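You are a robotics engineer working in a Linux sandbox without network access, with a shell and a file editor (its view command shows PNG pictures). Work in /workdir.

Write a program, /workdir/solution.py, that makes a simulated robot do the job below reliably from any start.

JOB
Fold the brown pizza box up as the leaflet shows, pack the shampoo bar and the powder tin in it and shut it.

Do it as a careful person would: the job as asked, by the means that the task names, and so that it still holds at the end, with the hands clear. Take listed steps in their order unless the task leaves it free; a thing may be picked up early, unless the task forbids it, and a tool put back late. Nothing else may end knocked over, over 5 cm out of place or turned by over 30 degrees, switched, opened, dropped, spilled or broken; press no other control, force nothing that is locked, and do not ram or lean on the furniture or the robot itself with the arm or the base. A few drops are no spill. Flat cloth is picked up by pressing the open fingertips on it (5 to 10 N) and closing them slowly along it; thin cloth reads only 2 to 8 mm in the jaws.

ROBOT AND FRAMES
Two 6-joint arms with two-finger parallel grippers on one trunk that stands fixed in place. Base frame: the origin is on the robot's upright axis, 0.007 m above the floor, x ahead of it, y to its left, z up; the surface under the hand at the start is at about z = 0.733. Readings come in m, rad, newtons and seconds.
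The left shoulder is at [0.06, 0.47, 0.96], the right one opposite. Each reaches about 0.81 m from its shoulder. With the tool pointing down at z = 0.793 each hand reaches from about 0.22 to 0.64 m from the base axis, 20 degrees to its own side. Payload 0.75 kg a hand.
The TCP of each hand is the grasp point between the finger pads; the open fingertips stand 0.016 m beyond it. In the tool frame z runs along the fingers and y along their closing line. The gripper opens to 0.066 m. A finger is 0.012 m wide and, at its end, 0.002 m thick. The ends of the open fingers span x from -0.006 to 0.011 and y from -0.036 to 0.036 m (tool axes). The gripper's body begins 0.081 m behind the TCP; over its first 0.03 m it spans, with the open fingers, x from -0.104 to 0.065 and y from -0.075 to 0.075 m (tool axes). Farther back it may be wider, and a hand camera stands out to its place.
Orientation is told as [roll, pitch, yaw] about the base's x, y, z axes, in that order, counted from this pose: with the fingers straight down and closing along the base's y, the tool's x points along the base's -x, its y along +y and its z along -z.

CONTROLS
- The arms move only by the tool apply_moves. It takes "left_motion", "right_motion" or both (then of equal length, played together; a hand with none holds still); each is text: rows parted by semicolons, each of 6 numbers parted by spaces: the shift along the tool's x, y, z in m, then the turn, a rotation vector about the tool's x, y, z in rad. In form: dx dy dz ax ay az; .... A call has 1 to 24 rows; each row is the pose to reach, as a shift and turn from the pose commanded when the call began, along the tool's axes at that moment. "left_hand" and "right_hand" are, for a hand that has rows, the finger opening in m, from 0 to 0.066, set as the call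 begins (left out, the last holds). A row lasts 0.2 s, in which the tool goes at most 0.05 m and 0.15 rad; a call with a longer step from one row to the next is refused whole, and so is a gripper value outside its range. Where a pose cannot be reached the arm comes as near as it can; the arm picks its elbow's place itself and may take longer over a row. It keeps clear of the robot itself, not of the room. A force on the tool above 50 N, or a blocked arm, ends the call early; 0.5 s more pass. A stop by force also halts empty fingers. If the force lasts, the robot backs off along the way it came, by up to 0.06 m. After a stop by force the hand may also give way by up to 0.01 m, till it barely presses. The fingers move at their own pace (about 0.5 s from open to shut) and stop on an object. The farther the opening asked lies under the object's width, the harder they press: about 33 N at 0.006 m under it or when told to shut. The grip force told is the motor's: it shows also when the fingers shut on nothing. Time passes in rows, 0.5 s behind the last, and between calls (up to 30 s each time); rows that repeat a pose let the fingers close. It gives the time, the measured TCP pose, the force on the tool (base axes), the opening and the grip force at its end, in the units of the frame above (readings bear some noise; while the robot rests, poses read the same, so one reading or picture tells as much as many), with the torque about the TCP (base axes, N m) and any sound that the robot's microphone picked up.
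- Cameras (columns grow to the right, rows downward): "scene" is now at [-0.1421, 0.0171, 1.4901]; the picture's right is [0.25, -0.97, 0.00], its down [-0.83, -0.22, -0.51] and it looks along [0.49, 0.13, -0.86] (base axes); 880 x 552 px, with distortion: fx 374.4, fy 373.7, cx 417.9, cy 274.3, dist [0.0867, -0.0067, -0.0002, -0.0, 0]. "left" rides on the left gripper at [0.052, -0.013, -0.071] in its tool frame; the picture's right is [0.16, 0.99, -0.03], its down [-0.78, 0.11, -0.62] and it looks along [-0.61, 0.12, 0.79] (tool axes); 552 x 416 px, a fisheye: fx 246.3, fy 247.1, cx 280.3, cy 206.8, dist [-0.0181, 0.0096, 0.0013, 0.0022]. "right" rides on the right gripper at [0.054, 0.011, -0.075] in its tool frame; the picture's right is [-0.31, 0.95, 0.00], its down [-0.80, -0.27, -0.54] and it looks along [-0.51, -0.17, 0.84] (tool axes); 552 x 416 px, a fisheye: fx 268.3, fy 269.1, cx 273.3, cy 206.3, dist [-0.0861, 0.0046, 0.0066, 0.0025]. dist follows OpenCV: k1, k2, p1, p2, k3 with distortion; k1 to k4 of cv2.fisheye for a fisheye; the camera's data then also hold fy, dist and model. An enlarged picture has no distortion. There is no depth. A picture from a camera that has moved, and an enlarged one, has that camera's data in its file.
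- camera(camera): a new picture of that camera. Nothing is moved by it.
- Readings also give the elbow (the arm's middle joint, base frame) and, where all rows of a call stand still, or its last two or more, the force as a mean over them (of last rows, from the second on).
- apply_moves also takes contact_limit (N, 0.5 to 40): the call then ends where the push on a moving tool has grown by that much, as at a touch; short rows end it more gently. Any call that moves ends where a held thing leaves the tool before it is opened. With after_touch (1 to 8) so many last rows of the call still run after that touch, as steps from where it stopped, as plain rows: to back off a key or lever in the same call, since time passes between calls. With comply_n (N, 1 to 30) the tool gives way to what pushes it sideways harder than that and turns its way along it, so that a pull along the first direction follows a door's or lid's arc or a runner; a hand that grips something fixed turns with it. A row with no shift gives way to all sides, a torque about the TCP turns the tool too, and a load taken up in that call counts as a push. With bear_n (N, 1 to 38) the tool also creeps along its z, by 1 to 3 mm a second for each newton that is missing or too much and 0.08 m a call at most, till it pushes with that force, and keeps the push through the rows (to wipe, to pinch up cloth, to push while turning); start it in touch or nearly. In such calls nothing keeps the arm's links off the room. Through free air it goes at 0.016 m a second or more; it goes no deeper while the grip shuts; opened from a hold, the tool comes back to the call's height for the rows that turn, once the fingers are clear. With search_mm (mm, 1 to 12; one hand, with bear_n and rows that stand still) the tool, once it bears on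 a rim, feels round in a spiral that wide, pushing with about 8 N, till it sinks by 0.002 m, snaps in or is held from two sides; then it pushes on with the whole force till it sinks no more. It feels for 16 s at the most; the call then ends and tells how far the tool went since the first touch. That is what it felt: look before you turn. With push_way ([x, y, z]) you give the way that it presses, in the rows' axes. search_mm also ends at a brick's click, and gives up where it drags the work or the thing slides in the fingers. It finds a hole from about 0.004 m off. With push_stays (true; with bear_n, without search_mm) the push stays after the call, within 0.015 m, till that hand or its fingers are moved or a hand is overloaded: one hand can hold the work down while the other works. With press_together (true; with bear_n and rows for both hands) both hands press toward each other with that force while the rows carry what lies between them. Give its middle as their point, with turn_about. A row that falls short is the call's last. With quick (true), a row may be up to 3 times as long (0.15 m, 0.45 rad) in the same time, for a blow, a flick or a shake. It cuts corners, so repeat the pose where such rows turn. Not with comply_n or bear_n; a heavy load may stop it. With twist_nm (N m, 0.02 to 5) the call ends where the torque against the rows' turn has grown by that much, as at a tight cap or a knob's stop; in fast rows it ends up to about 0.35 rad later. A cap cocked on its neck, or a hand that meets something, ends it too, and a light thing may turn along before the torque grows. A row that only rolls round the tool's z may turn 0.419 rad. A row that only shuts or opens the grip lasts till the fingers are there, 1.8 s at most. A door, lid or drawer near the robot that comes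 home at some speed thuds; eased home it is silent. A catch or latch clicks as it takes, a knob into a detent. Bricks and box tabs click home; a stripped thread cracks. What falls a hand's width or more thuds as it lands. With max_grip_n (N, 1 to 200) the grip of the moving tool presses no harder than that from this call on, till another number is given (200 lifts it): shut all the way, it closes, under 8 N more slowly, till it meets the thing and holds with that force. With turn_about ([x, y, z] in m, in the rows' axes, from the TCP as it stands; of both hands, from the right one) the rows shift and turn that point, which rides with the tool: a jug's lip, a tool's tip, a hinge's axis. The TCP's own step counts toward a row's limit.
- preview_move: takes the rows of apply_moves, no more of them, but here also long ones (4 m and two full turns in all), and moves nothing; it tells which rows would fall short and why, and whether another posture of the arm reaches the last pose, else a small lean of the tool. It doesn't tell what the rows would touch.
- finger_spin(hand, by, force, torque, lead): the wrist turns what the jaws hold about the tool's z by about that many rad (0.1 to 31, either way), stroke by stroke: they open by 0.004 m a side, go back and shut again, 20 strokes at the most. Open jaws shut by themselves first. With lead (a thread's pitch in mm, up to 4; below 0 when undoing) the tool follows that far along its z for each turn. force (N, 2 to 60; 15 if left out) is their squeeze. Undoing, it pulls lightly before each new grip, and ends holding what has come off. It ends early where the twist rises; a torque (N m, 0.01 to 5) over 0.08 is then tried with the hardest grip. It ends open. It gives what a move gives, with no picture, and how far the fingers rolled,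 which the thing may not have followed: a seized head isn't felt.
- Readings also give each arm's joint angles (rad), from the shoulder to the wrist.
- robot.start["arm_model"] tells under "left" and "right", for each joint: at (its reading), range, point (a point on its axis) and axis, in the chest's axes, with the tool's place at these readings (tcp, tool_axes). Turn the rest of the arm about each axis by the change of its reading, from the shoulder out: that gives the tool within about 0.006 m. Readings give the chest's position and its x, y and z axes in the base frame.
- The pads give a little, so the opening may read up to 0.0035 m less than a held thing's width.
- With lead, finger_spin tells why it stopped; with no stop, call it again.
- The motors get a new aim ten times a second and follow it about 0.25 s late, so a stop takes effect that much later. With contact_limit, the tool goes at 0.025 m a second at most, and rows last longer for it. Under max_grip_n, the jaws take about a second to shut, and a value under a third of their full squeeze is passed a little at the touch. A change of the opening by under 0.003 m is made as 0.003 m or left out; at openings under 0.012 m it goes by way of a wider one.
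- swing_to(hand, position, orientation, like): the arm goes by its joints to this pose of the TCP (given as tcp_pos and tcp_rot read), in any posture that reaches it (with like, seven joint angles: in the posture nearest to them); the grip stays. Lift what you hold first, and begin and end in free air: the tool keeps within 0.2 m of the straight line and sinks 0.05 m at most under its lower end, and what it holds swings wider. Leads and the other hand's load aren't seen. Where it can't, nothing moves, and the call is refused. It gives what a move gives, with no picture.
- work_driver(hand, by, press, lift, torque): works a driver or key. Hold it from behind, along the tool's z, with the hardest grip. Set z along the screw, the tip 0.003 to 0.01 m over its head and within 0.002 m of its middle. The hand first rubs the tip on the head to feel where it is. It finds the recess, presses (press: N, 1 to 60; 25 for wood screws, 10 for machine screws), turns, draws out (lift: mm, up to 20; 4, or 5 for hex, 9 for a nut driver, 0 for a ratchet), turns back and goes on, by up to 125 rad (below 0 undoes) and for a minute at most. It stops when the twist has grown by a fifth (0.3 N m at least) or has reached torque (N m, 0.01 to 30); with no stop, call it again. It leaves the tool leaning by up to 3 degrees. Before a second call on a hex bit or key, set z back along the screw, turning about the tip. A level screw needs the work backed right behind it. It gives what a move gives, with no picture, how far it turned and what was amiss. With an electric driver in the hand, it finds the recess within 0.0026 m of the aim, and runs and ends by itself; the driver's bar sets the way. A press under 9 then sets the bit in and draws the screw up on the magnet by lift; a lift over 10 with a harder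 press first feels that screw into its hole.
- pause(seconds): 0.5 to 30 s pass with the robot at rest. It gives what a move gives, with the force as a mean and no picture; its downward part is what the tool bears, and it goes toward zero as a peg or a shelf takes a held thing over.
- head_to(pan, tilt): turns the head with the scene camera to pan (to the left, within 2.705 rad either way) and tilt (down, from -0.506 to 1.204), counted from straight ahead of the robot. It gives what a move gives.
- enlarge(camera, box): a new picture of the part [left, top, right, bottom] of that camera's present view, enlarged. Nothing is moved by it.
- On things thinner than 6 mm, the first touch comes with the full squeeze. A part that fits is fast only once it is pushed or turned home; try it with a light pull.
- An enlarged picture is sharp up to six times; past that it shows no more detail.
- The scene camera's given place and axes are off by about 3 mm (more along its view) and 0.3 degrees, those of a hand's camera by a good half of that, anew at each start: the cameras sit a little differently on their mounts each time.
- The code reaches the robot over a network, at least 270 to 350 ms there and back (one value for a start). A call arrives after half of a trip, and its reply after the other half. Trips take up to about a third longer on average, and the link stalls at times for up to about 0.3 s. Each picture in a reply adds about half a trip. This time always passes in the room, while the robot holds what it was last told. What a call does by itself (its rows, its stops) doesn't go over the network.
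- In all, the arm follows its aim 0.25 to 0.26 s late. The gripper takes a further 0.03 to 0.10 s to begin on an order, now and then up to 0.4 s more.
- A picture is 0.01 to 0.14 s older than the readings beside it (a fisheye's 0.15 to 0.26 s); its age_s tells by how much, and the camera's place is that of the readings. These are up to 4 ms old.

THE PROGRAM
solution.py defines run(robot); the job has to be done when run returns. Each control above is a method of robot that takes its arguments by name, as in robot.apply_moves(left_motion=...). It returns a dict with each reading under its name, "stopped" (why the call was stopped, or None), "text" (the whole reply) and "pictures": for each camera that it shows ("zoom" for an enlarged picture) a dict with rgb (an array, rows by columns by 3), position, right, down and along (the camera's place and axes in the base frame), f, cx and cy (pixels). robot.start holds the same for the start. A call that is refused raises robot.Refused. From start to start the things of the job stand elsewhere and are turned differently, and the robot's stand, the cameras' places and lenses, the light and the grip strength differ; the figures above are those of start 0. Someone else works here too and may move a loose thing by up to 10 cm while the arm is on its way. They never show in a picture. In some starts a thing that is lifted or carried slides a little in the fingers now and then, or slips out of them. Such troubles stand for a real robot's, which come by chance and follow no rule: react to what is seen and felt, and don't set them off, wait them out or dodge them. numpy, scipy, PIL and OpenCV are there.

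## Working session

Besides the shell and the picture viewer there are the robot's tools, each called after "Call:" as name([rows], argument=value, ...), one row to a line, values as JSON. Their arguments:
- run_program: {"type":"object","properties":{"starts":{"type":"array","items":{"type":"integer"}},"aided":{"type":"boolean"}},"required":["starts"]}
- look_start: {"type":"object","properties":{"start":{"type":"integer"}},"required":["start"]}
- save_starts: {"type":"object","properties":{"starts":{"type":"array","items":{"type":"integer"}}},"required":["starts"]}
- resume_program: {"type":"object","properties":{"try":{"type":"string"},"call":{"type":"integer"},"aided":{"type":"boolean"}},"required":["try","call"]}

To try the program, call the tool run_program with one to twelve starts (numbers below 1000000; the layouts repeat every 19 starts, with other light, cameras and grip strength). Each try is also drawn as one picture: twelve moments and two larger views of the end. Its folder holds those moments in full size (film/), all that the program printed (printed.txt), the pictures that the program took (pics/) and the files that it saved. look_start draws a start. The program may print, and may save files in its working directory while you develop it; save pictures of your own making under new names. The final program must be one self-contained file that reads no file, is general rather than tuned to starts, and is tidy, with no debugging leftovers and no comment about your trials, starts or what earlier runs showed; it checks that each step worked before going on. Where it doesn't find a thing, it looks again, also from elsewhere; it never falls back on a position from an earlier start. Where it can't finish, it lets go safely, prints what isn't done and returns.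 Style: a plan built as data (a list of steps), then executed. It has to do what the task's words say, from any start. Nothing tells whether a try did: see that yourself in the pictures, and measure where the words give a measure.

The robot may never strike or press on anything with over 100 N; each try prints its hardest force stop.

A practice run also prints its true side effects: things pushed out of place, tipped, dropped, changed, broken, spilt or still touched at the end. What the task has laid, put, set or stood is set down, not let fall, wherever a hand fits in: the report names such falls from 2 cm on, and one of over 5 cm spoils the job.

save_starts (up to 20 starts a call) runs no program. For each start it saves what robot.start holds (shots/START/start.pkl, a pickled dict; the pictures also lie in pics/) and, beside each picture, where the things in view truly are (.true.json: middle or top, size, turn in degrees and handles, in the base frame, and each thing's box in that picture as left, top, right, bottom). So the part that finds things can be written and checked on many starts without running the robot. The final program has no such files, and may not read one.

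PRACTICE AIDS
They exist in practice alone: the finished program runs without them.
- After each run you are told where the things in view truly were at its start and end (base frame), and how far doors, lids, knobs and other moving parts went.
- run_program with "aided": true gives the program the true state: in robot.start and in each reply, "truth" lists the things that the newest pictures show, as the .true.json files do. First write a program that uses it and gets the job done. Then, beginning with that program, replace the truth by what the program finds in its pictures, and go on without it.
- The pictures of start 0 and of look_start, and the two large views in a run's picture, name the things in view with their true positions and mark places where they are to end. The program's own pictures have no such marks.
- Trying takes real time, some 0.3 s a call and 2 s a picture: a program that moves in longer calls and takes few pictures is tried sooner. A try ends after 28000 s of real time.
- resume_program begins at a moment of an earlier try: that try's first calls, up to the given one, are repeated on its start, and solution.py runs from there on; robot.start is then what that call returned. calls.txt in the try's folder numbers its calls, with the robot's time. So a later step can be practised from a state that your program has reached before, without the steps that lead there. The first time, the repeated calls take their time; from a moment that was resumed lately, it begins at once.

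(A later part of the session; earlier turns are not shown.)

Call:
run_program(starts=[112,115,119,120,121,122,123,124,125,126], aided=true)

```text
start 112: the program ran to its end; ended at 1632 s after 832 calls; force stops 0; side effects: none; picture: runs/095_start112/film.png
truly, at the start (base frame, m): brown pizza box middle [0.448, -0.227, 0.737], turned -152.0 degrees; shampoo bar middle [0.377, 0.07, 0.75], turned -54.0 degrees; brown pizza box inside top [0.448, -0.229, 0.738], turned -152.0 degrees; powder tin middle [0.473, 0.06, 0.749], turned 175.0 degrees; goods tray middle [0.421, 0.056, 0.741], turned -95.0 degrees; brown pizza box inner wall middle [0.375, -0.09, 0.737], turned to 0.0 degrees (shut 90.0, open 0.0); brown pizza box right back ear middle [0.401, -0.365, 0.737], turned to 0.0 degrees (shut 90.0, open 0.0); brown pizza box wall top middle [0.388, -0.114, 0.737], turned to -0.0 degrees (shut 90.0, open 0.0); brown pizza box back wall middle [0.495, -0.316, 0.737], turned to -0.0 degrees (shut 90.0, open 0.0); brown pizza box right side middle [0.354, -0.276, 0.737], turned to -0.0 degrees (shut 90.0, open 0.0); brown pizza box front wall middle [0.401, -0.138, 0.737], turned to -0.0 degrees (shut 90.0, open 0.0); brown pizza box right lid wing middle [0.456, -0.448, 0.737], turned to 0.0 degrees (shut 90.0, open 0.0); brown pizza box left front ear middle [0.493, -0.087, 0.737], turned to -0.0 degrees (shut 90.0, open 0.0); brown pizza box lid middle [0.539, -0.401, 0.737], turned to 0.0 degrees (shut 90.0, open 0.0); brown pizza box right front ear middle [0.307, -0.186, 0.737], turned to -0.0 degrees (shut 90.0, open 0.0); brown pizza box left back ear middle [0.588, -0.267, 0.737], turned to 0.0 degrees (shut 90.0, open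 0.0)
truly, at the end (base frame, m): brown pizza box middle [0.378, -0.115, 0.737], turned 179.0 degrees; shampoo bar middle [0.405, -0.102, 0.749], turned -88.0 degrees; brown pizza box inside top [0.378, -0.117, 0.738], turned 179.0 degrees; powder tin middle [0.352, -0.127, 0.748], turned -52.0 degrees; brown pizza box right back ear middle [0.323, -0.188, 0.761], turned to 89.4 degrees (shut 90.0, open 0.0); brown pizza box back wall middle [0.377, -0.193, 0.761], turned to 87.5 degrees (shut 90.0, open 0.0); brown pizza box left back ear middle [0.432, -0.189, 0.761], turned to 89.4 degrees (shut 90.0, open 0.0); checked towel middle [0.613, 0.347, 0.766], its own corners [[0.53, 0.32, 0.74], [0.596, 0.255, 0.752], [0.736, 0.432, 0.81], [0.549, 0.301, 0.779]], 18% lying open; laundry tub middle [0.594, 0.321, 0.78], turned -85.0 degrees
truly, parts that move: brown pizza box inner wall turns from 90 (shut) to 0 (open) degrees: 0 at the start, 0 to 111.2 on the way, 84.5 at the end; brown pizza box right back ear turns from 90 (shut) to 0 (open) degrees: 0 at the start, -5 to 154 on the way, 89.4 at the end; brown pizza box wall top turns from 90 (shut) to 0 (open) degrees: -0 at the start, -0.1 to 97 on the way, 94.6 at the end; brown pizza box back wall turns from 90 (shut) to 0 (open) degrees: -0 at the start, -2 to 90.6 on the way, 87.5 at the end; brown pizza box right side turns from 90 (shut) to 0 (open) degrees: -0 at the start, -0 to 136.3 on the way, 89.8 at the end; brown pizza box front wall turns from 90 (shut) to 0 (open) degrees: -0 at the start, -2.3 to 90.8 on the way, 89.4 at the end; brown pizza box right lid wing turns from 90 (shut) to 0 (open) degrees: 0 at the start, 0 to 166.9 on the way, 91.3 at the end; brown pizza box left front ear turns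 from 90 (shut) to 0 (open) degrees: -0 at the start, -17.1 to 151.7 on the way, 89.6 at the end
Trying to raise the far side: X.
Trying to raise the near side: X.
Trying to raise the front wall: X.
Trying to roll and lock the front wall: X.
Trying to crease the far wing: X.
The box is folded, packed and shut.

start 115: the program ran to its end; ended at 1096 s after 586 calls; force stops 0; side effects: trial box flap is still touched; picture: runs/095_start115/film.png
truly, at the start (base frame, m): brown pizza box middle [0.339, -0.315, 0.747], turned 152.0 degrees; shampoo bar middle [0.501, -0.033, 0.759], turned 137.0 degrees; brown pizza box inside top [0.338, -0.317, 0.749], turned 152.0 degrees; powder tin middle [0.408, -0.048, 0.759], turned 92.0 degrees; brown pizza box back wall middle [0.292, -0.404, 0.747], turned to -0.0 degrees (shut 90.0, open 0.0); brown pizza box right back ear middle [0.199, -0.355, 0.747], turned to 0.0 degrees (shut 90.0, open 0.0); brown pizza box left back ear middle [0.386, -0.453, 0.747], turned to 0.0 degrees (shut 90.0, open 0.0); brown pizza box right side middle [0.246, -0.266, 0.747], turned to -0.0 degrees (shut 90.0, open 0.0); brown pizza box left side middle [0.433, -0.364, 0.747], turned to -0.0 degrees (shut 90.0, open 0.0); brown pizza box lid middle [0.248, -0.489, 0.747], turned to 0.0 degrees (shut 90.0, open 0.0); brown pizza box front wall middle [0.386, -0.226, 0.747], turned to -0.0 degrees (shut 90.0, open 0.0); brown pizza box right lid wing middle [0.162, -0.447, 0.747], turned to 0.0 degrees (shut 90.0, open 0.0); brown pizza box left lid wing middle [0.331, -0.536, 0.747], turned to 0.0 degrees (shut 90.0, open 0.0); brown pizza box wall top middle [0.399, -0.202, 0.747], turned to -0.0 degrees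 (shut 90.0, open 0.0); brown pizza box right front ear middle [0.293, -0.175, 0.747], turned to -0.0 degrees (shut 90.0, open 0.0); brown pizza box left front ear middle [0.48, -0.273, 0.747], turned to -0.0 degrees (shut 90.0, open 0.0)
truly, at the end (base frame, m): brown pizza box middle [0.306, -0.209, 0.783], turned 127.0 degrees; shampoo bar middle [0.503, -0.032, 0.759], turned 137.0 degrees; brown pizza box inside top [0.305, -0.21, 0.785], turned 127.0 degrees; powder tin middle [0.409, -0.046, 0.759], turned 92.0 degrees; brown pizza box left lid wing middle [0.22, -0.392, 0.871], turned to 0.1 degrees (shut 90.0, open 0.0); brown pizza box lid flap middle [0.099, -0.364, 0.909], turned to 0.4 degrees (shut 90.0, open 0.0); brown pizza box left back ear middle [0.304, -0.296, 0.849], turned to 78.9 degrees (shut 90.0, open 0.0); brown pizza box lid middle [0.165, -0.314, 0.87], turned to 0.7 degrees (shut 90.0, open 0.0); brown pizza box back wall middle [0.234, -0.263, 0.829], turned to -3.1 degrees (shut 90.0, open 0.0); brown pizza box left side middle [0.369, -0.277, 0.802], turned to 62.4 degrees (shut 90.0, open 0.0); brown pizza box right lid wing middle [0.105, -0.24, 0.871], turned to -1.4 degrees (shut 90.0, open 0.0); brown pizza box right back ear middle [0.221, -0.185, 0.849], turned to 79.8 degrees (shut 90.0, open 0.0); brown pizza box left front ear middle [0.422, -0.21, 0.771], turned to 61.1 degrees (shut 90.0, open 0.0); leaflet middle [0.646, -0.35, 0.879], turned -111.0 degrees; brown pizza box right side middle [0.258, -0.128, 0.802], turned to 61.0 degrees (shut 90.0, open 0.0)
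truly, parts that move: brown pizza box back wall turns from 90 (shut) to 0 (open) degrees: -0 at the start, -18.2 to 2 on the way, -3.1 at the end; brown pizza box right back ear turns from 90 (shut) to 0 (open) degrees: 0 at the start, -7.8 to 154.2 on the way, 79.8 at the end; brown pizza box left back ear turns from 90 (shut) to 0 (open) degrees: 0 at the start, -16.4 to 153.2 on the way, 78.9 at the end; brown pizza box right side turns from 90 (shut) to 0 (open) degrees: -0 at the start, -0 to 137.7 on the way, 61 at the end; brown pizza box left side turns from 90 (shut) to 0 (open) degrees: -0 at the start, -0 to 142.2 on the way, 62.4 at the end; brown pizza box lid turns from 90 (shut) to 0 (open) degrees: 0 at the start, -0.2 to 1.9 on the way, 0.7 at the end; brown pizza box front wall turns from 90 (shut) to 0 (open) degrees: -0 at the start, -1.8 to 90.6 on the way, 37.2 at the end; brown pizza box right lid wing turns from 90 (shut) to 0 (open) degrees: 0 at the start, -1.4 to 0.2 on the way, -1.4 at the end
Trying to crease the near side: X.
Trying to raise the front wall: X.
Trying to roll and lock the front wall: X.
Trying to roll and lock the front wall: the left hand did not get where it was sent.
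Trying to roll and lock the front wall: the left hand did not get where it was sent.
Trying to roll and lock the front wall: the box is not to be made out.
Not done: roll and lock the front wall; raise the back wall; fold the near wing; fold the far wing; crease the far wing; crease the near wing; raise the back wall anew; fold the flap; see that the front wall holds; pack the bar; pack the tin; crease the lid; shut the lid.

start 119: the program ran to its end; ended at 1640 s after 797 calls; force stops 0; side effects: none; picture: runs/095_start119/film.png
truly, at the start (base frame, m): brown pizza box middle [0.338, -0.111, 0.741], turned -166.0 degrees; shampoo bar middle [0.477, 0.174, 0.753], turned -84.0 degrees; brown pizza box inside top [0.338, -0.113, 0.742], turned -166.0 degrees; powder tin middle [0.567, 0.21, 0.753], turned -62.0 degrees; brown pizza box back wall middle [0.362, -0.209, 0.741], turned to -0.0 degrees (shut 90.0, open 0.0); brown pizza box right side middle [0.235, -0.137, 0.741], turned to -0.0 degrees (shut 90.0, open 0.0); brown pizza box inner wall middle [0.3, 0.039, 0.741], turned to 0.0 degrees (shut 90.0, open 0.0); brown pizza box right back ear middle [0.26, -0.234, 0.741], turned to 0.0 degrees (shut 90.0, open 0.0); brown pizza box wall top middle [0.307, 0.013, 0.741], turned to -0.0 degrees (shut 90.0, open 0.0); brown pizza box front wall middle [0.313, -0.014, 0.741], turned to -0.0 degrees (shut 90.0, open 0.0); brown pizza box left side middle [0.44, -0.086, 0.741], turned to -0.0 degrees (shut 90.0, open 0.0); brown pizza box left back ear middle [0.465, -0.183, 0.741], turned to 0.0 degrees (shut 90.0, open 0.0); brown pizza box left front ear middle [0.415, 0.014, 0.741], turned to -0.0 degrees (shut 90.0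, open 0.0); brown pizza box right front ear middle [0.211, -0.038, 0.741], turned to -0.0 degrees (shut 90.0, open 0.0); brown pizza box lid middle [0.386, -0.302, 0.741], turned to 0.0 degrees (shut 90.0, open 0.0); brown pizza box right lid wing middle [0.294, -0.328, 0.741], turned to 0.0 degrees (shut 90.0, open 0.0)
truly, at the end (base frame, m): brown pizza box middle [0.364, -0.027, 0.741], turned -177.0 degrees; shampoo bar middle [0.339, -0.014, 0.752], turned -88.0 degrees; brown pizza box inside top [0.364, -0.029, 0.742], turned -177.0 degrees; powder tin middle [0.404, -0.058, 0.752], turned -150.0 degrees; laundry tub middle [0.595, 0.452, 0.782], turned -87.0 degrees; checked towel middle [0.614, 0.477, 0.769], its own corners [[0.535, 0.453, 0.744], [0.594, 0.38, 0.762], [0.722, 0.561, 0.83], [0.593, 0.425, 0.77]], 17% lying open
truly, parts that move: brown pizza box back wall turns from 90 (shut) to 0 (open) degrees: -0 at the start, -2.1 to 90.5 on the way, 87.6 at the end; brown pizza box right side turns from 90 (shut) to 0 (open) degrees: -0 at the start, -0 to 138.1 on the way, 89.8 at the end; brown pizza box inner wall turns from 90 (shut) to 0 (open) degrees: 0 at the start, 0 to 110.8 on the way, 84.3 at the end; brown pizza box right back ear turns from 90 (shut) to 0 (open) degrees: 0 at the start, -8.5 to 154.6 on the way, 89.4 at the end; brown pizza box wall top turns from 90 (shut) to 0 (open) degrees: -0 at the start, -0.1 to 98.8 on the way, 94.9 at the end; brown pizza box front wall turns from 90 (shut) to 0 (open) degrees: -0 at the start, -3.5 to 90.7 on the way, 89.4 at the end; brown pizza box left side turns from 90 (shut) to 0 (open) degrees: -0 at the start, -0 to 143.3 on the way, 89.8 at the end; brown pizza box left back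 ear turns from 90 (shut) to 0 (open) degrees: 0 at the start, -18.7 to 154.1 on the way, 89.4 at the end
Trying to fold the near back ear in: X.
Trying to raise the back wall: X.
Trying to fold the near wing: X.
Trying to crease the near wing: the check did not pass.
Trying to crease the lid: X.
Trying to shut the lid: X.
The box is folded, packed and shut.

start 120: the program ran to its end; ended at 1611 s after 803 calls; force stops 0; side effects: none; picture: runs/095_start120/film.png
truly, at the start (base frame, m): brown pizza box middle [0.471, -0.109, 0.74], turned 178.0 degrees; shampoo bar middle [0.306, 0.166, 0.753], turned 76.0 degrees; brown pizza box inside top [0.471, -0.111, 0.742], turned 178.0 degrees; powder tin middle [0.29, 0.252, 0.753], turned -161.0 degrees; goods tray middle [0.312, 0.216, 0.745], turned 10.0 degrees; brown pizza box right side middle [0.366, -0.105, 0.74], turned to -0.0 degrees (shut 90.0, open 0.0); brown pizza box right back ear middle [0.362, -0.205, 0.74], turned to 0.0 degrees (shut 90.0, open 0.0); brown pizza box inner wall middle [0.477, 0.046, 0.74], turned to 0.0 degrees (shut 90.0, open 0.0); brown pizza box right front ear middle [0.37, -0.003, 0.74], turned to -0.0 degrees (shut 90.0, open 0.0); brown pizza box back wall middle [0.468, -0.21, 0.74], turned to -0.0 degrees (shut 90.0, open 0.0); brown pizza box right lid wing middle [0.369, -0.305, 0.74], turned to 0.0 degrees (shut 90.0, open 0.0); brown pizza box wall top middle [0.476, 0.019, 0.74], turned to -0.0 degrees (shut 90.0, open 0.0); brown pizza box front wall middle [0.475, -0.009, 0.74], turned to -0.0 degrees (shut 90.0, open 0.0); brown pizza box lid middle [0.464, -0.305, 0.74], turned to 0.0 degrees (shut 90.0, open 0.0); laundry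 tub middle [0.526, 0.444, 0.783], turned -75.0 degrees; brown pizza box left side middle [0.577, -0.113, 0.74], turned to -0.0 degrees (shut 90.0, open 0.0)
truly, at the end (base frame, m): brown pizza box middle [0.371, 0.014, 0.74], turned -173.0 degrees; shampoo bar middle [0.348, 0.007, 0.751], turned 97.0 degrees; brown pizza box inside top [0.371, 0.012, 0.742], turned -173.0 degrees; powder tin middle [0.402, 0.006, 0.751], turned -155.0 degrees; laundry tub middle [0.526, 0.444, 0.783], turned -75.0 degrees; checked towel middle [0.545, 0.469, 0.767], its own corners [[0.47, 0.434, 0.744], [0.537, 0.375, 0.759], [0.641, 0.568, 0.809], [0.504, 0.409, 0.788]], 18% lying open; goods tray middle [0.311, 0.216, 0.745], turned 9.0 degrees
truly, parts that move: brown pizza box right side turns from 90 (shut) to 0 (open) degrees: -0 at the start, -0 to 139 on the way, 89.7 at the end; brown pizza box right back ear turns from 90 (shut) to 0 (open) degrees: 0 at the start, -9 to 153.8 on the way, 89.4 at the end; brown pizza box inner wall turns from 90 (shut) to 0 (open) degrees: 0 at the start, -0.9 to 106.7 on the way, 84.9 at the end; brown pizza box right front ear turns from 90 (shut) to 0 (open) degrees: -0 at the start, -9 to 149.2 on the way, 89.6 at the end; brown pizza box back wall turns from 90 (shut) to 0 (open) degrees: -0 at the start, -2.5 to 90.6 on the way, 87.5 at the end; brown pizza box right lid wing turns from 90 (shut) to 0 (open) degrees: 0 at the start, 0 to 168.7 on the way, 92.8 at the end; brown pizza box wall top turns from 90 (shut) to 0 (open) degrees: -0 at the start, -1.5 to 96.9 on the way, 94.3 at the end; brown pizza box front wall turns from 90 (shut) to 0 (open) degrees: -0 at the start, -2.5 to 90.7 on the way, 89.4 at the end
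Trying to raise the far side: X.
Trying to raise the front wall: X.
Trying to roll and lock the front wall: X.
Trying to raise the back wall: X.
Trying to fold the flap: X.
The box is folded, packed and shut.

start 121: the program ran to its end; ended at 1618 s after 792 calls; force stops 0; side effects: none; picture: runs/095_start121/film.png
truly, at the start (base frame, m): brown pizza box middle [0.335, -0.117, 0.737], turned -166.0 degrees; shampoo bar middle [0.417, 0.14, 0.749], turned 120.0 degrees; brown pizza box inside top [0.335, -0.118, 0.739], turned -166.0 degrees; powder tin middle [0.512, 0.115, 0.749], turned 125.0 degrees; goods tray middle [0.463, 0.139, 0.742], turned -92.0 degrees; brown pizza box inner wall middle [0.299, 0.034, 0.737], turned to 0.0 degrees (shut 90.0, open 0.0); brown pizza box left front ear middle [0.414, 0.008, 0.737], turned to -0.0 degrees (shut 90.0, open 0.0); brown pizza box wall top middle [0.305, 0.008, 0.737], turned to -0.0 degrees (shut 90.0, open 0.0); brown pizza box front wall middle [0.311, -0.019, 0.737], turned to -0.0 degrees (shut 90.0, open 0.0); brown pizza box right side middle [0.232, -0.141, 0.737], turned to -0.0 degrees (shut 90.0, open 0.0); brown pizza box right front ear middle [0.208, -0.042, 0.737], turned to -0.0 degrees (shut 90.0, open 0.0); brown pizza box right back ear middle [0.256, -0.239, 0.737], turned to 0.0 degrees (shut 90.0, open 0.0); brown pizza box back wall middle [0.359, -0.215, 0.737], turned to -0.0 degrees (shut 90.0, open 0.0); laundry tub middle [0.624, 0.332, 0.778], turned -99.0 degrees; brown pizza box left side middle [0.438, -0.092, 0.737], turned to -0.0 degrees (shut 90.0, open 0.0); checked towel middle [0.651, 0.353, 0.762], its own corners [[0.562, 0.344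, 0.74], [0.614, 0.261, 0.754], [0.77, 0.411, 0.79], [0.607, 0.306, 0.768]], 19% lying open
truly, at the end (base frame, m): brown pizza box middle [0.357, -0.028, 0.737], turned 177.0 degrees; shampoo bar middle [0.334, -0.015, 0.748], turned 87.0 degrees; brown pizza box inside top [0.357, -0.03, 0.739], turned 177.0 degrees; powder tin middle [0.393, -0.064, 0.748], turned 139.0 degrees; leaflet middle [0.612, -0.31, 0.868], turned -106.0 degrees; teal t-shirt middle [0.438, -0.838, 0.771], its own corners (two of the hem, then the upper outer ends) [[0.439, -0.921, 0.742], [0.432, -0.85, 0.741], [0.547, -0.807, 0.741], [0.355, -0.883, 0.741]], the middle of its top edge [0.474, -0.765, 0.745], 19% lying open
truly, parts that move: brown pizza box inner wall turns from 90 (shut) to 0 (open) degrees: 0 at the start, 0 to 108 on the way, 84.5 at the end; brown pizza box left front ear turns from 90 (shut) to 0 (open) degrees: -0 at the start, -24.1 to 154.1 on the way, 89.6 at the end; brown pizza box wall top turns from 90 (shut) to 0 (open) degrees: -0 at the start, -0 to 99 on the way, 94.6 at the end; brown pizza box front wall turns from 90 (shut) to 0 (open) degrees: -0 at the start, -3.3 to 90.7 on the way, 89.4 at the end; brown pizza box right side turns from 90 (shut) to 0 (open) degrees: -0 at the start, -0 to 139.3 on the way, 89.8 at the end; brown pizza box right front ear turns from 90 (shut) to 0 (open) degrees: -0 at the start, -11.7 to 149.1 on the way, 89.6 at the end; brown pizza box right back ear turns from 90 (shut) to 0 (open) degrees: 0 at the start, -11.7 to 154.3 on the way, 89.4 at the end; brown pizza box back wall turns from 90 (shut) to 0 (open) degrees: -0 at the start, -2.1 to 90.5 on the way, 87.5 at the end
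Trying to raise the far side: X.
Trying to fold the near back ear in: X.
Trying to raise the front wall: X.
Trying to raise the back wall: X.
Trying to crease the lid: X.
The box is folded, packed and shut.

start 122: the program ran to its end; ended at 1531 s after 775 calls; force stops 0; side effects: none; picture: runs/095_start122/film.png
truly, at the start (base frame, m): brown pizza box middle [0.43, -0.122, 0.743], turned -145.0 degrees; shampoo bar middle [0.397, 0.113, 0.755], turned -121.0 degrees; brown pizza box inside top [0.431, -0.123, 0.744], turned -145.0 degrees; powder tin middle [0.334, 0.134, 0.756], turned -135.0 degrees; brown pizza box right side middle [0.343, -0.182, 0.743], turned to -0.0 degrees (shut 90.0, open 0.0); brown pizza box right back ear middle [0.4, -0.264, 0.743], turned to 0.0 degrees (shut 90.0, open 0.0); brown pizza box inner wall middle [0.342, 0.006, 0.743], turned to -0.0 degrees (shut 90.0, open 0.0); goods tray middle [0.376, 0.123, 0.747], turned 89.0 degrees; brown pizza box wall top middle [0.357, -0.016, 0.743], turned to -0.0 degrees (shut 90.0, open 0.0); brown pizza box back wall middle [0.487, -0.205, 0.743], turned to 0.0 degrees (shut 90.0, open 0.0); brown pizza box right front ear middle [0.285, -0.097, 0.743], turned to -0.0 degrees (shut 90.0, open 0.0); brown pizza box front wall middle [0.373, -0.039, 0.743], turned to -0.0 degrees (shut 90.0, open 0.0); brown pizza box right lid wing middle [0.465, -0.34, 0.743], turned to 0.0 degrees (shut 90.0, open 0.0); brown pizza box left front ear middle [0.459, 0.022, 0.743], turned to 0.0 degrees (shut 90.0, open 0.0); brown pizza box lid middle [0.541, -0.283, 0.743], turned to 0.0 degrees (shut 90.0, open 0.0); brown pizza box left side middle [0.517, -0.062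, 0.743], turned to -0.0 degrees (shut 90.0, open 0.0)
truly, at the end (base frame, m): brown pizza box middle [0.374, -0.056, 0.743], turned -170.0 degrees; shampoo bar middle [0.349, -0.048, 0.754], turned -80.0 degrees; brown pizza box inside top [0.374, -0.057, 0.744], turned -170.0 degrees; powder tin middle [0.413, -0.084, 0.754], turned -95.0 degrees; checked towel middle [0.399, 0.451, 0.768], its own corners [[0.342, 0.397, 0.746], [0.433, 0.359, 0.755], [0.458, 0.583, 0.775], [0.364, 0.387, 0.809]], 18% lying open; laundry tub middle [0.396, 0.422, 0.783], turned -58.0 degrees
truly, parts that move: brown pizza box right side turns from 90 (shut) to 0 (open) degrees: -0 at the start, -0 to 139.6 on the way, 89.8 at the end; brown pizza box right back ear turns from 90 (shut) to 0 (open) degrees: 0 at the start, -10 to 154.1 on the way, 89.4 at the end; brown pizza box inner wall turns from 90 (shut) to 0 (open) degrees: -0 at the start, -0 to 107 on the way, 84.4 at the end; brown pizza box wall top turns from 90 (shut) to 0 (open) degrees: -0 at the start, -0.1 to 97 on the way, 94.8 at the end; brown pizza box back wall turns from 90 (shut) to 0 (open) degrees: 0 at the start, -1.8 to 90.5 on the way, 86.7 at the end; brown pizza box right front ear turns from 90 (shut) to 0 (open) degrees: -0 at the start, -10.1 to 151 on the way, 89.6 at the end; brown pizza box front wall turns from 90 (shut) to 0 (open) degrees: -0 at the start, -2.2 to 90.9 on the way, 89.4 at the end; brown pizza box right lid wing turns from 90 (shut) to 0 (open) degrees: 0 at the start, -0.2 to 169.9 on the way, 93.6 at the end
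Trying to roll and lock the front wall: X.
Trying to raise the back wall: X.
Trying to fold the flap: X.
Trying to pack the bar: X.
Trying to shut the lid: X.
The box is folded, packed and shut.

start 123: the program ran to its end; ended at 1651 s after 810 calls; force stops 0; side effects: none; picture: runs/095_start123/film.png
truly, at the start (base frame, m): brown pizza box middle [0.453, -0.006, 0.744], turned -168.0 degrees; shampoo bar middle [0.356, 0.249, 0.757], turned 20.0 degrees; brown pizza box inside top [0.453, -0.007, 0.746], turned -168.0 degrees; powder tin middle [0.446, 0.269, 0.757], turned 40.0 degrees; brown pizza box right side middle [0.35, -0.027, 0.744], turned to -0.0 degrees (shut 90.0, open 0.0); brown pizza box right front ear middle [0.329, 0.073, 0.744], turned to -0.0 degrees (shut 90.0, open 0.0); brown pizza box right back ear middle [0.37, -0.125, 0.744], turned to 0.0 degrees (shut 90.0, open 0.0); brown pizza box front wall middle [0.433, 0.093, 0.744], turned to -0.0 degrees (shut 90.0, open 0.0); goods tray middle [0.402, 0.263, 0.749], turned -69.0 degrees; brown pizza box wall top middle [0.427, 0.12, 0.744], turned to -0.0 degrees (shut 90.0, open 0.0); brown pizza box back wall middle [0.473, -0.104, 0.744], turned to -0.0 degrees (shut 90.0, open 0.0); brown pizza box inner wall middle [0.422, 0.146, 0.744], turned to 0.0 degrees (shut 90.0, open 0.0); brown pizza box right lid wing middle [0.4, -0.22, 0.744], turned to 0.0 degrees (shut 90.0, open 0.0); brown pizza box left side middle [0.557, 0.016, 0.744], turned to -0.0 degrees (shut 90.0, open 0.0); brown pizza box lid middle [0.493, -0.198, 0.744], turned to 0.0 degrees (shut 90.0, open 0.0); brown pizza box left front ear middle [0.536, 0.116, 0.744], turned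 to -0.0 degrees (shut 90.0, open 0.0)
truly, at the end (base frame, m): brown pizza box middle [0.365, -0.028, 0.745], turned -179.0 degrees; shampoo bar middle [0.342, -0.017, 0.756], turned 91.0 degrees; brown pizza box inside top [0.365, -0.029, 0.746], turned -179.0 degrees; powder tin middle [0.406, -0.065, 0.756], turned -3.0 degrees; laundry tub middle [0.545, 0.524, 0.782], turned -78.0 degrees; checked towel middle [0.562, 0.553, 0.771], its own corners [[0.49, 0.516, 0.748], [0.558, 0.457, 0.765], [0.684, 0.642, 0.795], [0.505, 0.499, 0.792]], 19% lying open; goods tray middle [0.401, 0.263, 0.749], turned -69.0 degrees
truly, parts that move: brown pizza box right side turns from 90 (shut) to 0 (open) degrees: -0 at the start, -0 to 140.1 on the way, 89.8 at the end; brown pizza box right front ear turns from 90 (shut) to 0 (open) degrees: -0 at the start, -13.2 to 148.4 on the way, 89.6 at the end; brown pizza box right back ear turns from 90 (shut) to 0 (open) degrees: 0 at the start, -13.2 to 153.1 on the way, 89.4 at the end; brown pizza box front wall turns from 90 (shut) to 0 (open) degrees: -0 at the start, -3.3 to 90.8 on the way, 89.4 at the end; brown pizza box wall top turns from 90 (shut) to 0 (open) degrees: -0 at the start, -0.1 to 98.2 on the way, 95 at the end; brown pizza box back wall turns from 90 (shut) to 0 (open) degrees: -0 at the start, -2.3 to 90.5 on the way, 87.5 at the end; brown pizza box inner wall turns from 90 (shut) to 0 (open) degrees: 0 at the start, 0 to 110.5 on the way, 84.2 at the end; brown pizza box right lid wing turns from 90 (shut) to 0 (open) degrees: 0 at the start, -0.5 to 168.9 on the way, 92.4 at the end
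Trying to crease the far side: X.
Trying to crease the far wing: X.
Trying to raise the back wall anew: X.
Trying to crease the lid: X.
Trying to shut the lid: X.
The box is folded, packed and shut.

start 124: the program ran to its end; ended at 1699 s after 831 calls; force stops 0; side effects: none; picture: runs/095_start124/film.png
truly, at the start (base frame, m): brown pizza box middle [0.449, -0.085, 0.748], turned 144.0 degrees; shampoo bar middle [0.378, 0.162, 0.76], turned -104.0 degrees; brown pizza box inside top [0.448, -0.086, 0.749], turned 144.0 degrees; powder tin middle [0.457, 0.185, 0.76], turned 168.0 degrees; brown pizza box right back ear middle [0.305, -0.103, 0.748], turned to 0.0 degrees (shut 90.0, open 0.0); brown pizza box back wall middle [0.389, -0.166, 0.748], turned to -0.0 degrees (shut 90.0, open 0.0); brown pizza box right side middle [0.364, -0.022, 0.748], turned to -0.0 degrees (shut 90.0, open 0.0); brown pizza box right lid wing middle [0.254, -0.189, 0.748], turned to 0.0 degrees (shut 90.0, open 0.0); brown pizza box lid middle [0.333, -0.243, 0.748], turned to 0.0 degrees (shut 90.0, open 0.0); goods tray middle [0.414, 0.156, 0.753], turned -82.0 degrees; brown pizza box left back ear middle [0.475, -0.228, 0.748], turned to 0.0 degrees (shut 90.0, open 0.0); brown pizza box right front ear middle [0.425, 0.06, 0.748], turned to -0.0 degrees (shut 90.0, open 0.0); brown pizza box front wall middle [0.509, -0.003, 0.748], turned to -0.0 degrees (shut 90.0, open 0.0); brown pizza box left side middle [0.534, -0.147, 0.748], turned to -0.0 degrees (shut 90.0, open 0.0); brown pizza box left lid wing middle [0.408, -0.302, 0.748], turned to 0.0 degrees (shut 90.0, open 0.0); brown pizza box lid flap middle [0.279, -0.316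, 0.748], turned to 0.0 degrees (shut 90.0, open 0.0)
truly, at the end (base frame, m): brown pizza box middle [0.356, -0.024, 0.748], turned -177.0 degrees; brown pizza box inside top [0.356, -0.026, 0.749], turned -177.0 degrees; powder tin middle [0.388, -0.055, 0.759], turned -158.0 degrees
truly, parts that move: brown pizza box right back ear turns from 90 (shut) to 0 (open) degrees: 0 at the start, -14 to 154.1 on the way, 89.4 at the end; brown pizza box back wall turns from 90 (shut) to 0 (open) degrees: -0 at the start, -2.7 to 90.5 on the way, 87.5 at the end; brown pizza box right side turns from 90 (shut) to 0 (open) degrees: -0 at the start, -0 to 141.4 on the way, 89.8 at the end; brown pizza box right lid wing turns from 90 (shut) to 0 (open) degrees: 0 at the start, 0 to 168.4 on the way, 92.5 at the end; brown pizza box lid turns from 90 (shut) to 0 (open) degrees: 0 at the start, -2.7 to 95 on the way, 95 at the end; brown pizza box left back ear turns from 90 (shut) to 0 (open) degrees: 0 at the start, -18.2 to 154 on the way, 89.4 at the end; brown pizza box right front ear turns from 90 (shut) to 0 (open) degrees: -0 at the start, -14 to 149.8 on the way, 89.6 at the end; brown pizza box front wall turns from 90 (shut) to 0 (open) degrees: -0 at the start, -3 to 90.7 on the way, 89.4 at the end
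Trying to fold the far back ear in: X.
Trying to fold the near back ear in: X.
Trying to crease the far wing: X.
Trying to crease the near wing: X.
Trying to pack the tin: X.
The box is folded, packed and shut.

start 125: the program ran to its end; ended at 1576 s after 796 calls; force stops 0; side effects: none; picture: runs/095_start125/film.png
truly, at the start (base frame, m): brown pizza box middle [0.347, -0.2, 0.75], turned -172.0 degrees; shampoo bar middle [0.338, 0.121, 0.763], turned -148.0 degrees; brown pizza box inside top [0.347, -0.202, 0.752], turned -172.0 degrees; powder tin middle [0.41, 0.182, 0.763], turned 169.0 degrees; brown pizza box front wall middle [0.333, -0.1, 0.75], turned to -0.0 degrees (shut 90.0, open 0.0); brown pizza box wall top middle [0.329, -0.073, 0.75], turned to -0.0 degrees (shut 90.0, open 0.0); brown pizza box right side middle [0.242, -0.215, 0.75], turned to -0.0 degrees (shut 90.0, open 0.0); brown pizza box right front ear middle [0.228, -0.113, 0.75], turned to -0.0 degrees (shut 90.0, open 0.0); brown pizza box inner wall middle [0.325, -0.046, 0.75], turned to 0.0 degrees (shut 90.0, open 0.0); goods tray middle [0.375, 0.136, 0.754], turned -56.0 degrees; brown pizza box left side middle [0.452, -0.185, 0.75], turned to -0.0 degrees (shut 90.0, open 0.0); brown pizza box left front ear middle [0.437, -0.084, 0.75], turned to -0.0 degrees (shut 90.0, open 0.0); brown pizza box back wall middle [0.361, -0.3, 0.75], turned to -0.0 degrees (shut 90.0, open 0.0); brown pizza box right back ear middle [0.257, -0.314, 0.75], turned to 0.0 degrees (shut 90.0, open 0.0); brown pizza box left back ear middle [0.465, -0.285, 0.75], turned to 0.0 degrees (shut 90.0, open 0.0); leaflet middle [0.618, -0.114, 0.882], turned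 -85.0 degrees
truly, at the end (base frame, m): brown pizza box middle [0.359, -0.069, 0.75], turned -177.0 degrees; brown pizza box inside top [0.359, -0.071, 0.752], turned -177.0 degrees; powder tin middle [0.396, -0.101, 0.763], turned 83.0 degrees; laundry tub middle [0.544, 0.37, 0.795], turned -86.0 degrees; checked towel middle [0.565, 0.395, 0.776], its own corners [[0.47, 0.371, 0.754], [0.548, 0.296, 0.762], [0.689, 0.479, 0.786], [0.507, 0.347, 0.811]], 20% lying open; brown pizza box right back ear middle [0.309, -0.145, 0.774], turned to 89.4 degrees (shut 90.0, open 0.0); brown pizza box back wall middle [0.364, -0.146, 0.775], turned to 87.5 degrees (shut 90.0, open 0.0)
truly, parts that move: brown pizza box front wall turns from 90 (shut) to 0 (open) degrees: -0 at the start, -3 to 90.8 on the way, 89.4 at the end; brown pizza box wall top turns from 90 (shut) to 0 (open) degrees: -0 at the start, -0.1 to 94.9 on the way, 94.3 at the end; brown pizza box right side turns from 90 (shut) to 0 (open) degrees: -0 at the start, -0 to 138.4 on the way, 89.7 at the end; brown pizza box right front ear turns from 90 (shut) to 0 (open) degrees: -0 at the start, -7.1 to 150.6 on the way, 89.6 at the end; brown pizza box inner wall turns from 90 (shut) to 0 (open) degrees: 0 at the start, 0 to 106.4 on the way, 84.9 at the end; brown pizza box left side turns from 90 (shut) to 0 (open) degrees: -0 at the start, -0 to 138.5 on the way, 89.7 at the end; brown pizza box left front ear turns from 90 (shut) to 0 (open) degrees: -0 at the start, -12.2 to 151.8 on the way, 89.6 at the end; brown pizza box back wall turns from 90 (shut) to 0 (open) degrees: -0 at the start, -1.5 to 90.5 on the way, 87.5 at the end
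Trying to crease the far side: X.
Trying to fold the far front ear in: X.
Trying to roll and lock the front wall: X.
Trying to raise the back wall: X.
Trying to crease the far wing: the check did not pass.
The box is folded, packed and shut.

start 126: the program ran to its end; ended at 593 s after 317 calls; force stops 0; side effects: trial box is still touched; trial box right dust is still touched; picture: runs/095_start126/film.png
truly, at the start (base frame, m): brown pizza box middle [0.406, -0.24, 0.737], turned 165.0 degrees; shampoo bar middle [0.451, 0.083, 0.749], turned -129.0 degrees; brown pizza box inside top [0.406, -0.242, 0.739], turned 165.0 degrees; powder tin middle [0.372, 0.098, 0.751], turned 11.0 degrees; goods tray middle [0.41, 0.085, 0.742], turned 104.0 degrees; brown pizza box back wall middle [0.38, -0.337, 0.737], turned to -0.0 degrees (shut 90.0, open 0.0); brown pizza box lid middle [0.354, -0.429, 0.737], turned to 0.0 degrees (shut 90.0, open 0.0); brown pizza box left back ear middle [0.482, -0.365, 0.737], turned to 0.0 degrees (shut 90.0, open 0.0); brown pizza box left lid wing middle [0.445, -0.458, 0.737], turned to 0.0 degrees (shut 90.0, open 0.0); brown pizza box right front ear middle [0.332, -0.113, 0.737], turned to -0.0 degrees (shut 90.0, open 0.0); brown pizza box right lid wing middle [0.262, -0.407, 0.737], turned to 0.0 degrees (shut 90.0, open 0.0); brown pizza box right back ear middle [0.278, -0.309, 0.737], turned to 0.0 degrees (shut 90.0, open 0.0); brown pizza box inner wall middle [0.448, -0.091, 0.737], turned to 0.0 degrees (shut 90.0, open 0.0); brown pizza box lid flap middle [0.33, -0.517, 0.737], turned to 0.0 degrees (shut 90.0, open 0.0); brown pizza box left side middle [0.508, -0.268, 0.737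], turned to -0.0 degrees (shut 90.0, open 0.0); brown pizza box wall top middle [0.441, -0.117, 0.737], turned to -0.0 degrees (shut 90.0, open 0.0)
truly, at the end (base frame, m): brown pizza box middle [0.294, -0.552, 1.064], turned 93.0 degrees; shampoo bar middle [0.451, 0.083, 0.749], turned -129.0 degrees; brown pizza box inside top [0.293, -0.551, 1.065], turned 93.0 degrees; powder tin middle [0.372, 0.098, 0.751], turned 11.0 degrees; brown pizza box right side middle [0.292, -0.494, 0.992], turned to 71.7 degrees (shut 90.0, open 0.0); brown pizza box right front ear middle [0.395, -0.493, 0.991], turned to 0.1 degrees (shut 90.0, open 0.0); brown pizza box front wall middle [0.395, -0.55, 1.063], turned to 0.2 degrees (shut 90.0, open 0.0); brown pizza box right back ear middle [0.192, -0.496, 0.994], turned to 0.4 degrees (shut 90.0, open 0.0); brown pizza box back wall middle [0.194, -0.558, 1.064], turned to -10.9 degrees (shut 90.0, open 0.0); brown pizza box left side middle [0.296, -0.566, 1.152], turned to 78.5 degrees (shut 90.0, open 0.0); brown pizza box wall top middle [0.423, -0.55, 1.062], turned to 0.1 degrees (shut 90.0, open 0.0); brown pizza box inner wall middle [0.45, -0.549, 1.062], turned to 0.1 degrees (shut 90.0, open 0.0); brown pizza box left front ear middle [0.398, -0.566, 1.154], turned to -6.7 degrees (shut 90.0, open 0.0); brown pizza box left back ear middle [0.196, -0.569, 1.156], turned to -6.8 degrees (shut 90.0, open 0.0); brown pizza box lid middle [0.103, -0.584, 1.054], turned to -7.3 degrees (shut 90.0, open 0.0); brown pizza box right lid wing middle [0.098, -0.546, 0.966], turned to -1.7 degrees (shut 90.0, open 0.0)
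truly, parts that move: brown pizza box back wall turns from 90 (shut) to 0 (open) degrees: -0 at the start, -11.7 to 1 on the way, -10.9 at the end; brown pizza box lid turns from 90 (shut) to 0 (open) degrees: 0 at the start, -7.8 to 1.4 on the way, -7.3 at the end; brown pizza box left back ear turns from 90 (shut) to 0 (open) degrees: 0 at the start, -9.6 to 1 on the way, -6.8 at the end; brown pizza box left lid wing turns from 90 (shut) to 0 (open) degrees: 0 at the start, 0 to 0.3 on the way, 0.3 at the end; brown pizza box right front ear turns from 90 (shut) to 0 (open) degrees: -0 at the start, -0 to 1.1 on the way, 0.1 at the end; brown pizza box right lid wing turns from 90 (shut) to 0 (open) degrees: 0 at the start, -1.7 to 0.5 on the way, -1.7 at the end; brown pizza box right back ear turns from 90 (shut) to 0 (open) degrees: 0 at the start, 0 to 2.4 on the way, 0.4 at the end; brown pizza box inner wall turns from 90 (shut) to 0 (open) degrees: 0 at the start, 0 to 0.2 on the way, 0.1 at the end
Trying to crease the near side: X.
Trying to crease the near side: the box is not to be made out.
Trying to crease the near side: the box is not to be made out.
Trying to crease the near side: the box is not to be made out.
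Not done: crease the near side; fold the far front ear in; fold the far back ear in; fold the near front ear in; fold the near back ear in; raise the front wall; roll and lock the front wall; raise the back wall; fold the near wing; fold the far wing; crease the far wing; crease the near wing; raise the back wall anew; fold the flap; see that the front wall holds; pack the bar; pack the tin; crease the lid; shut the lid.
```

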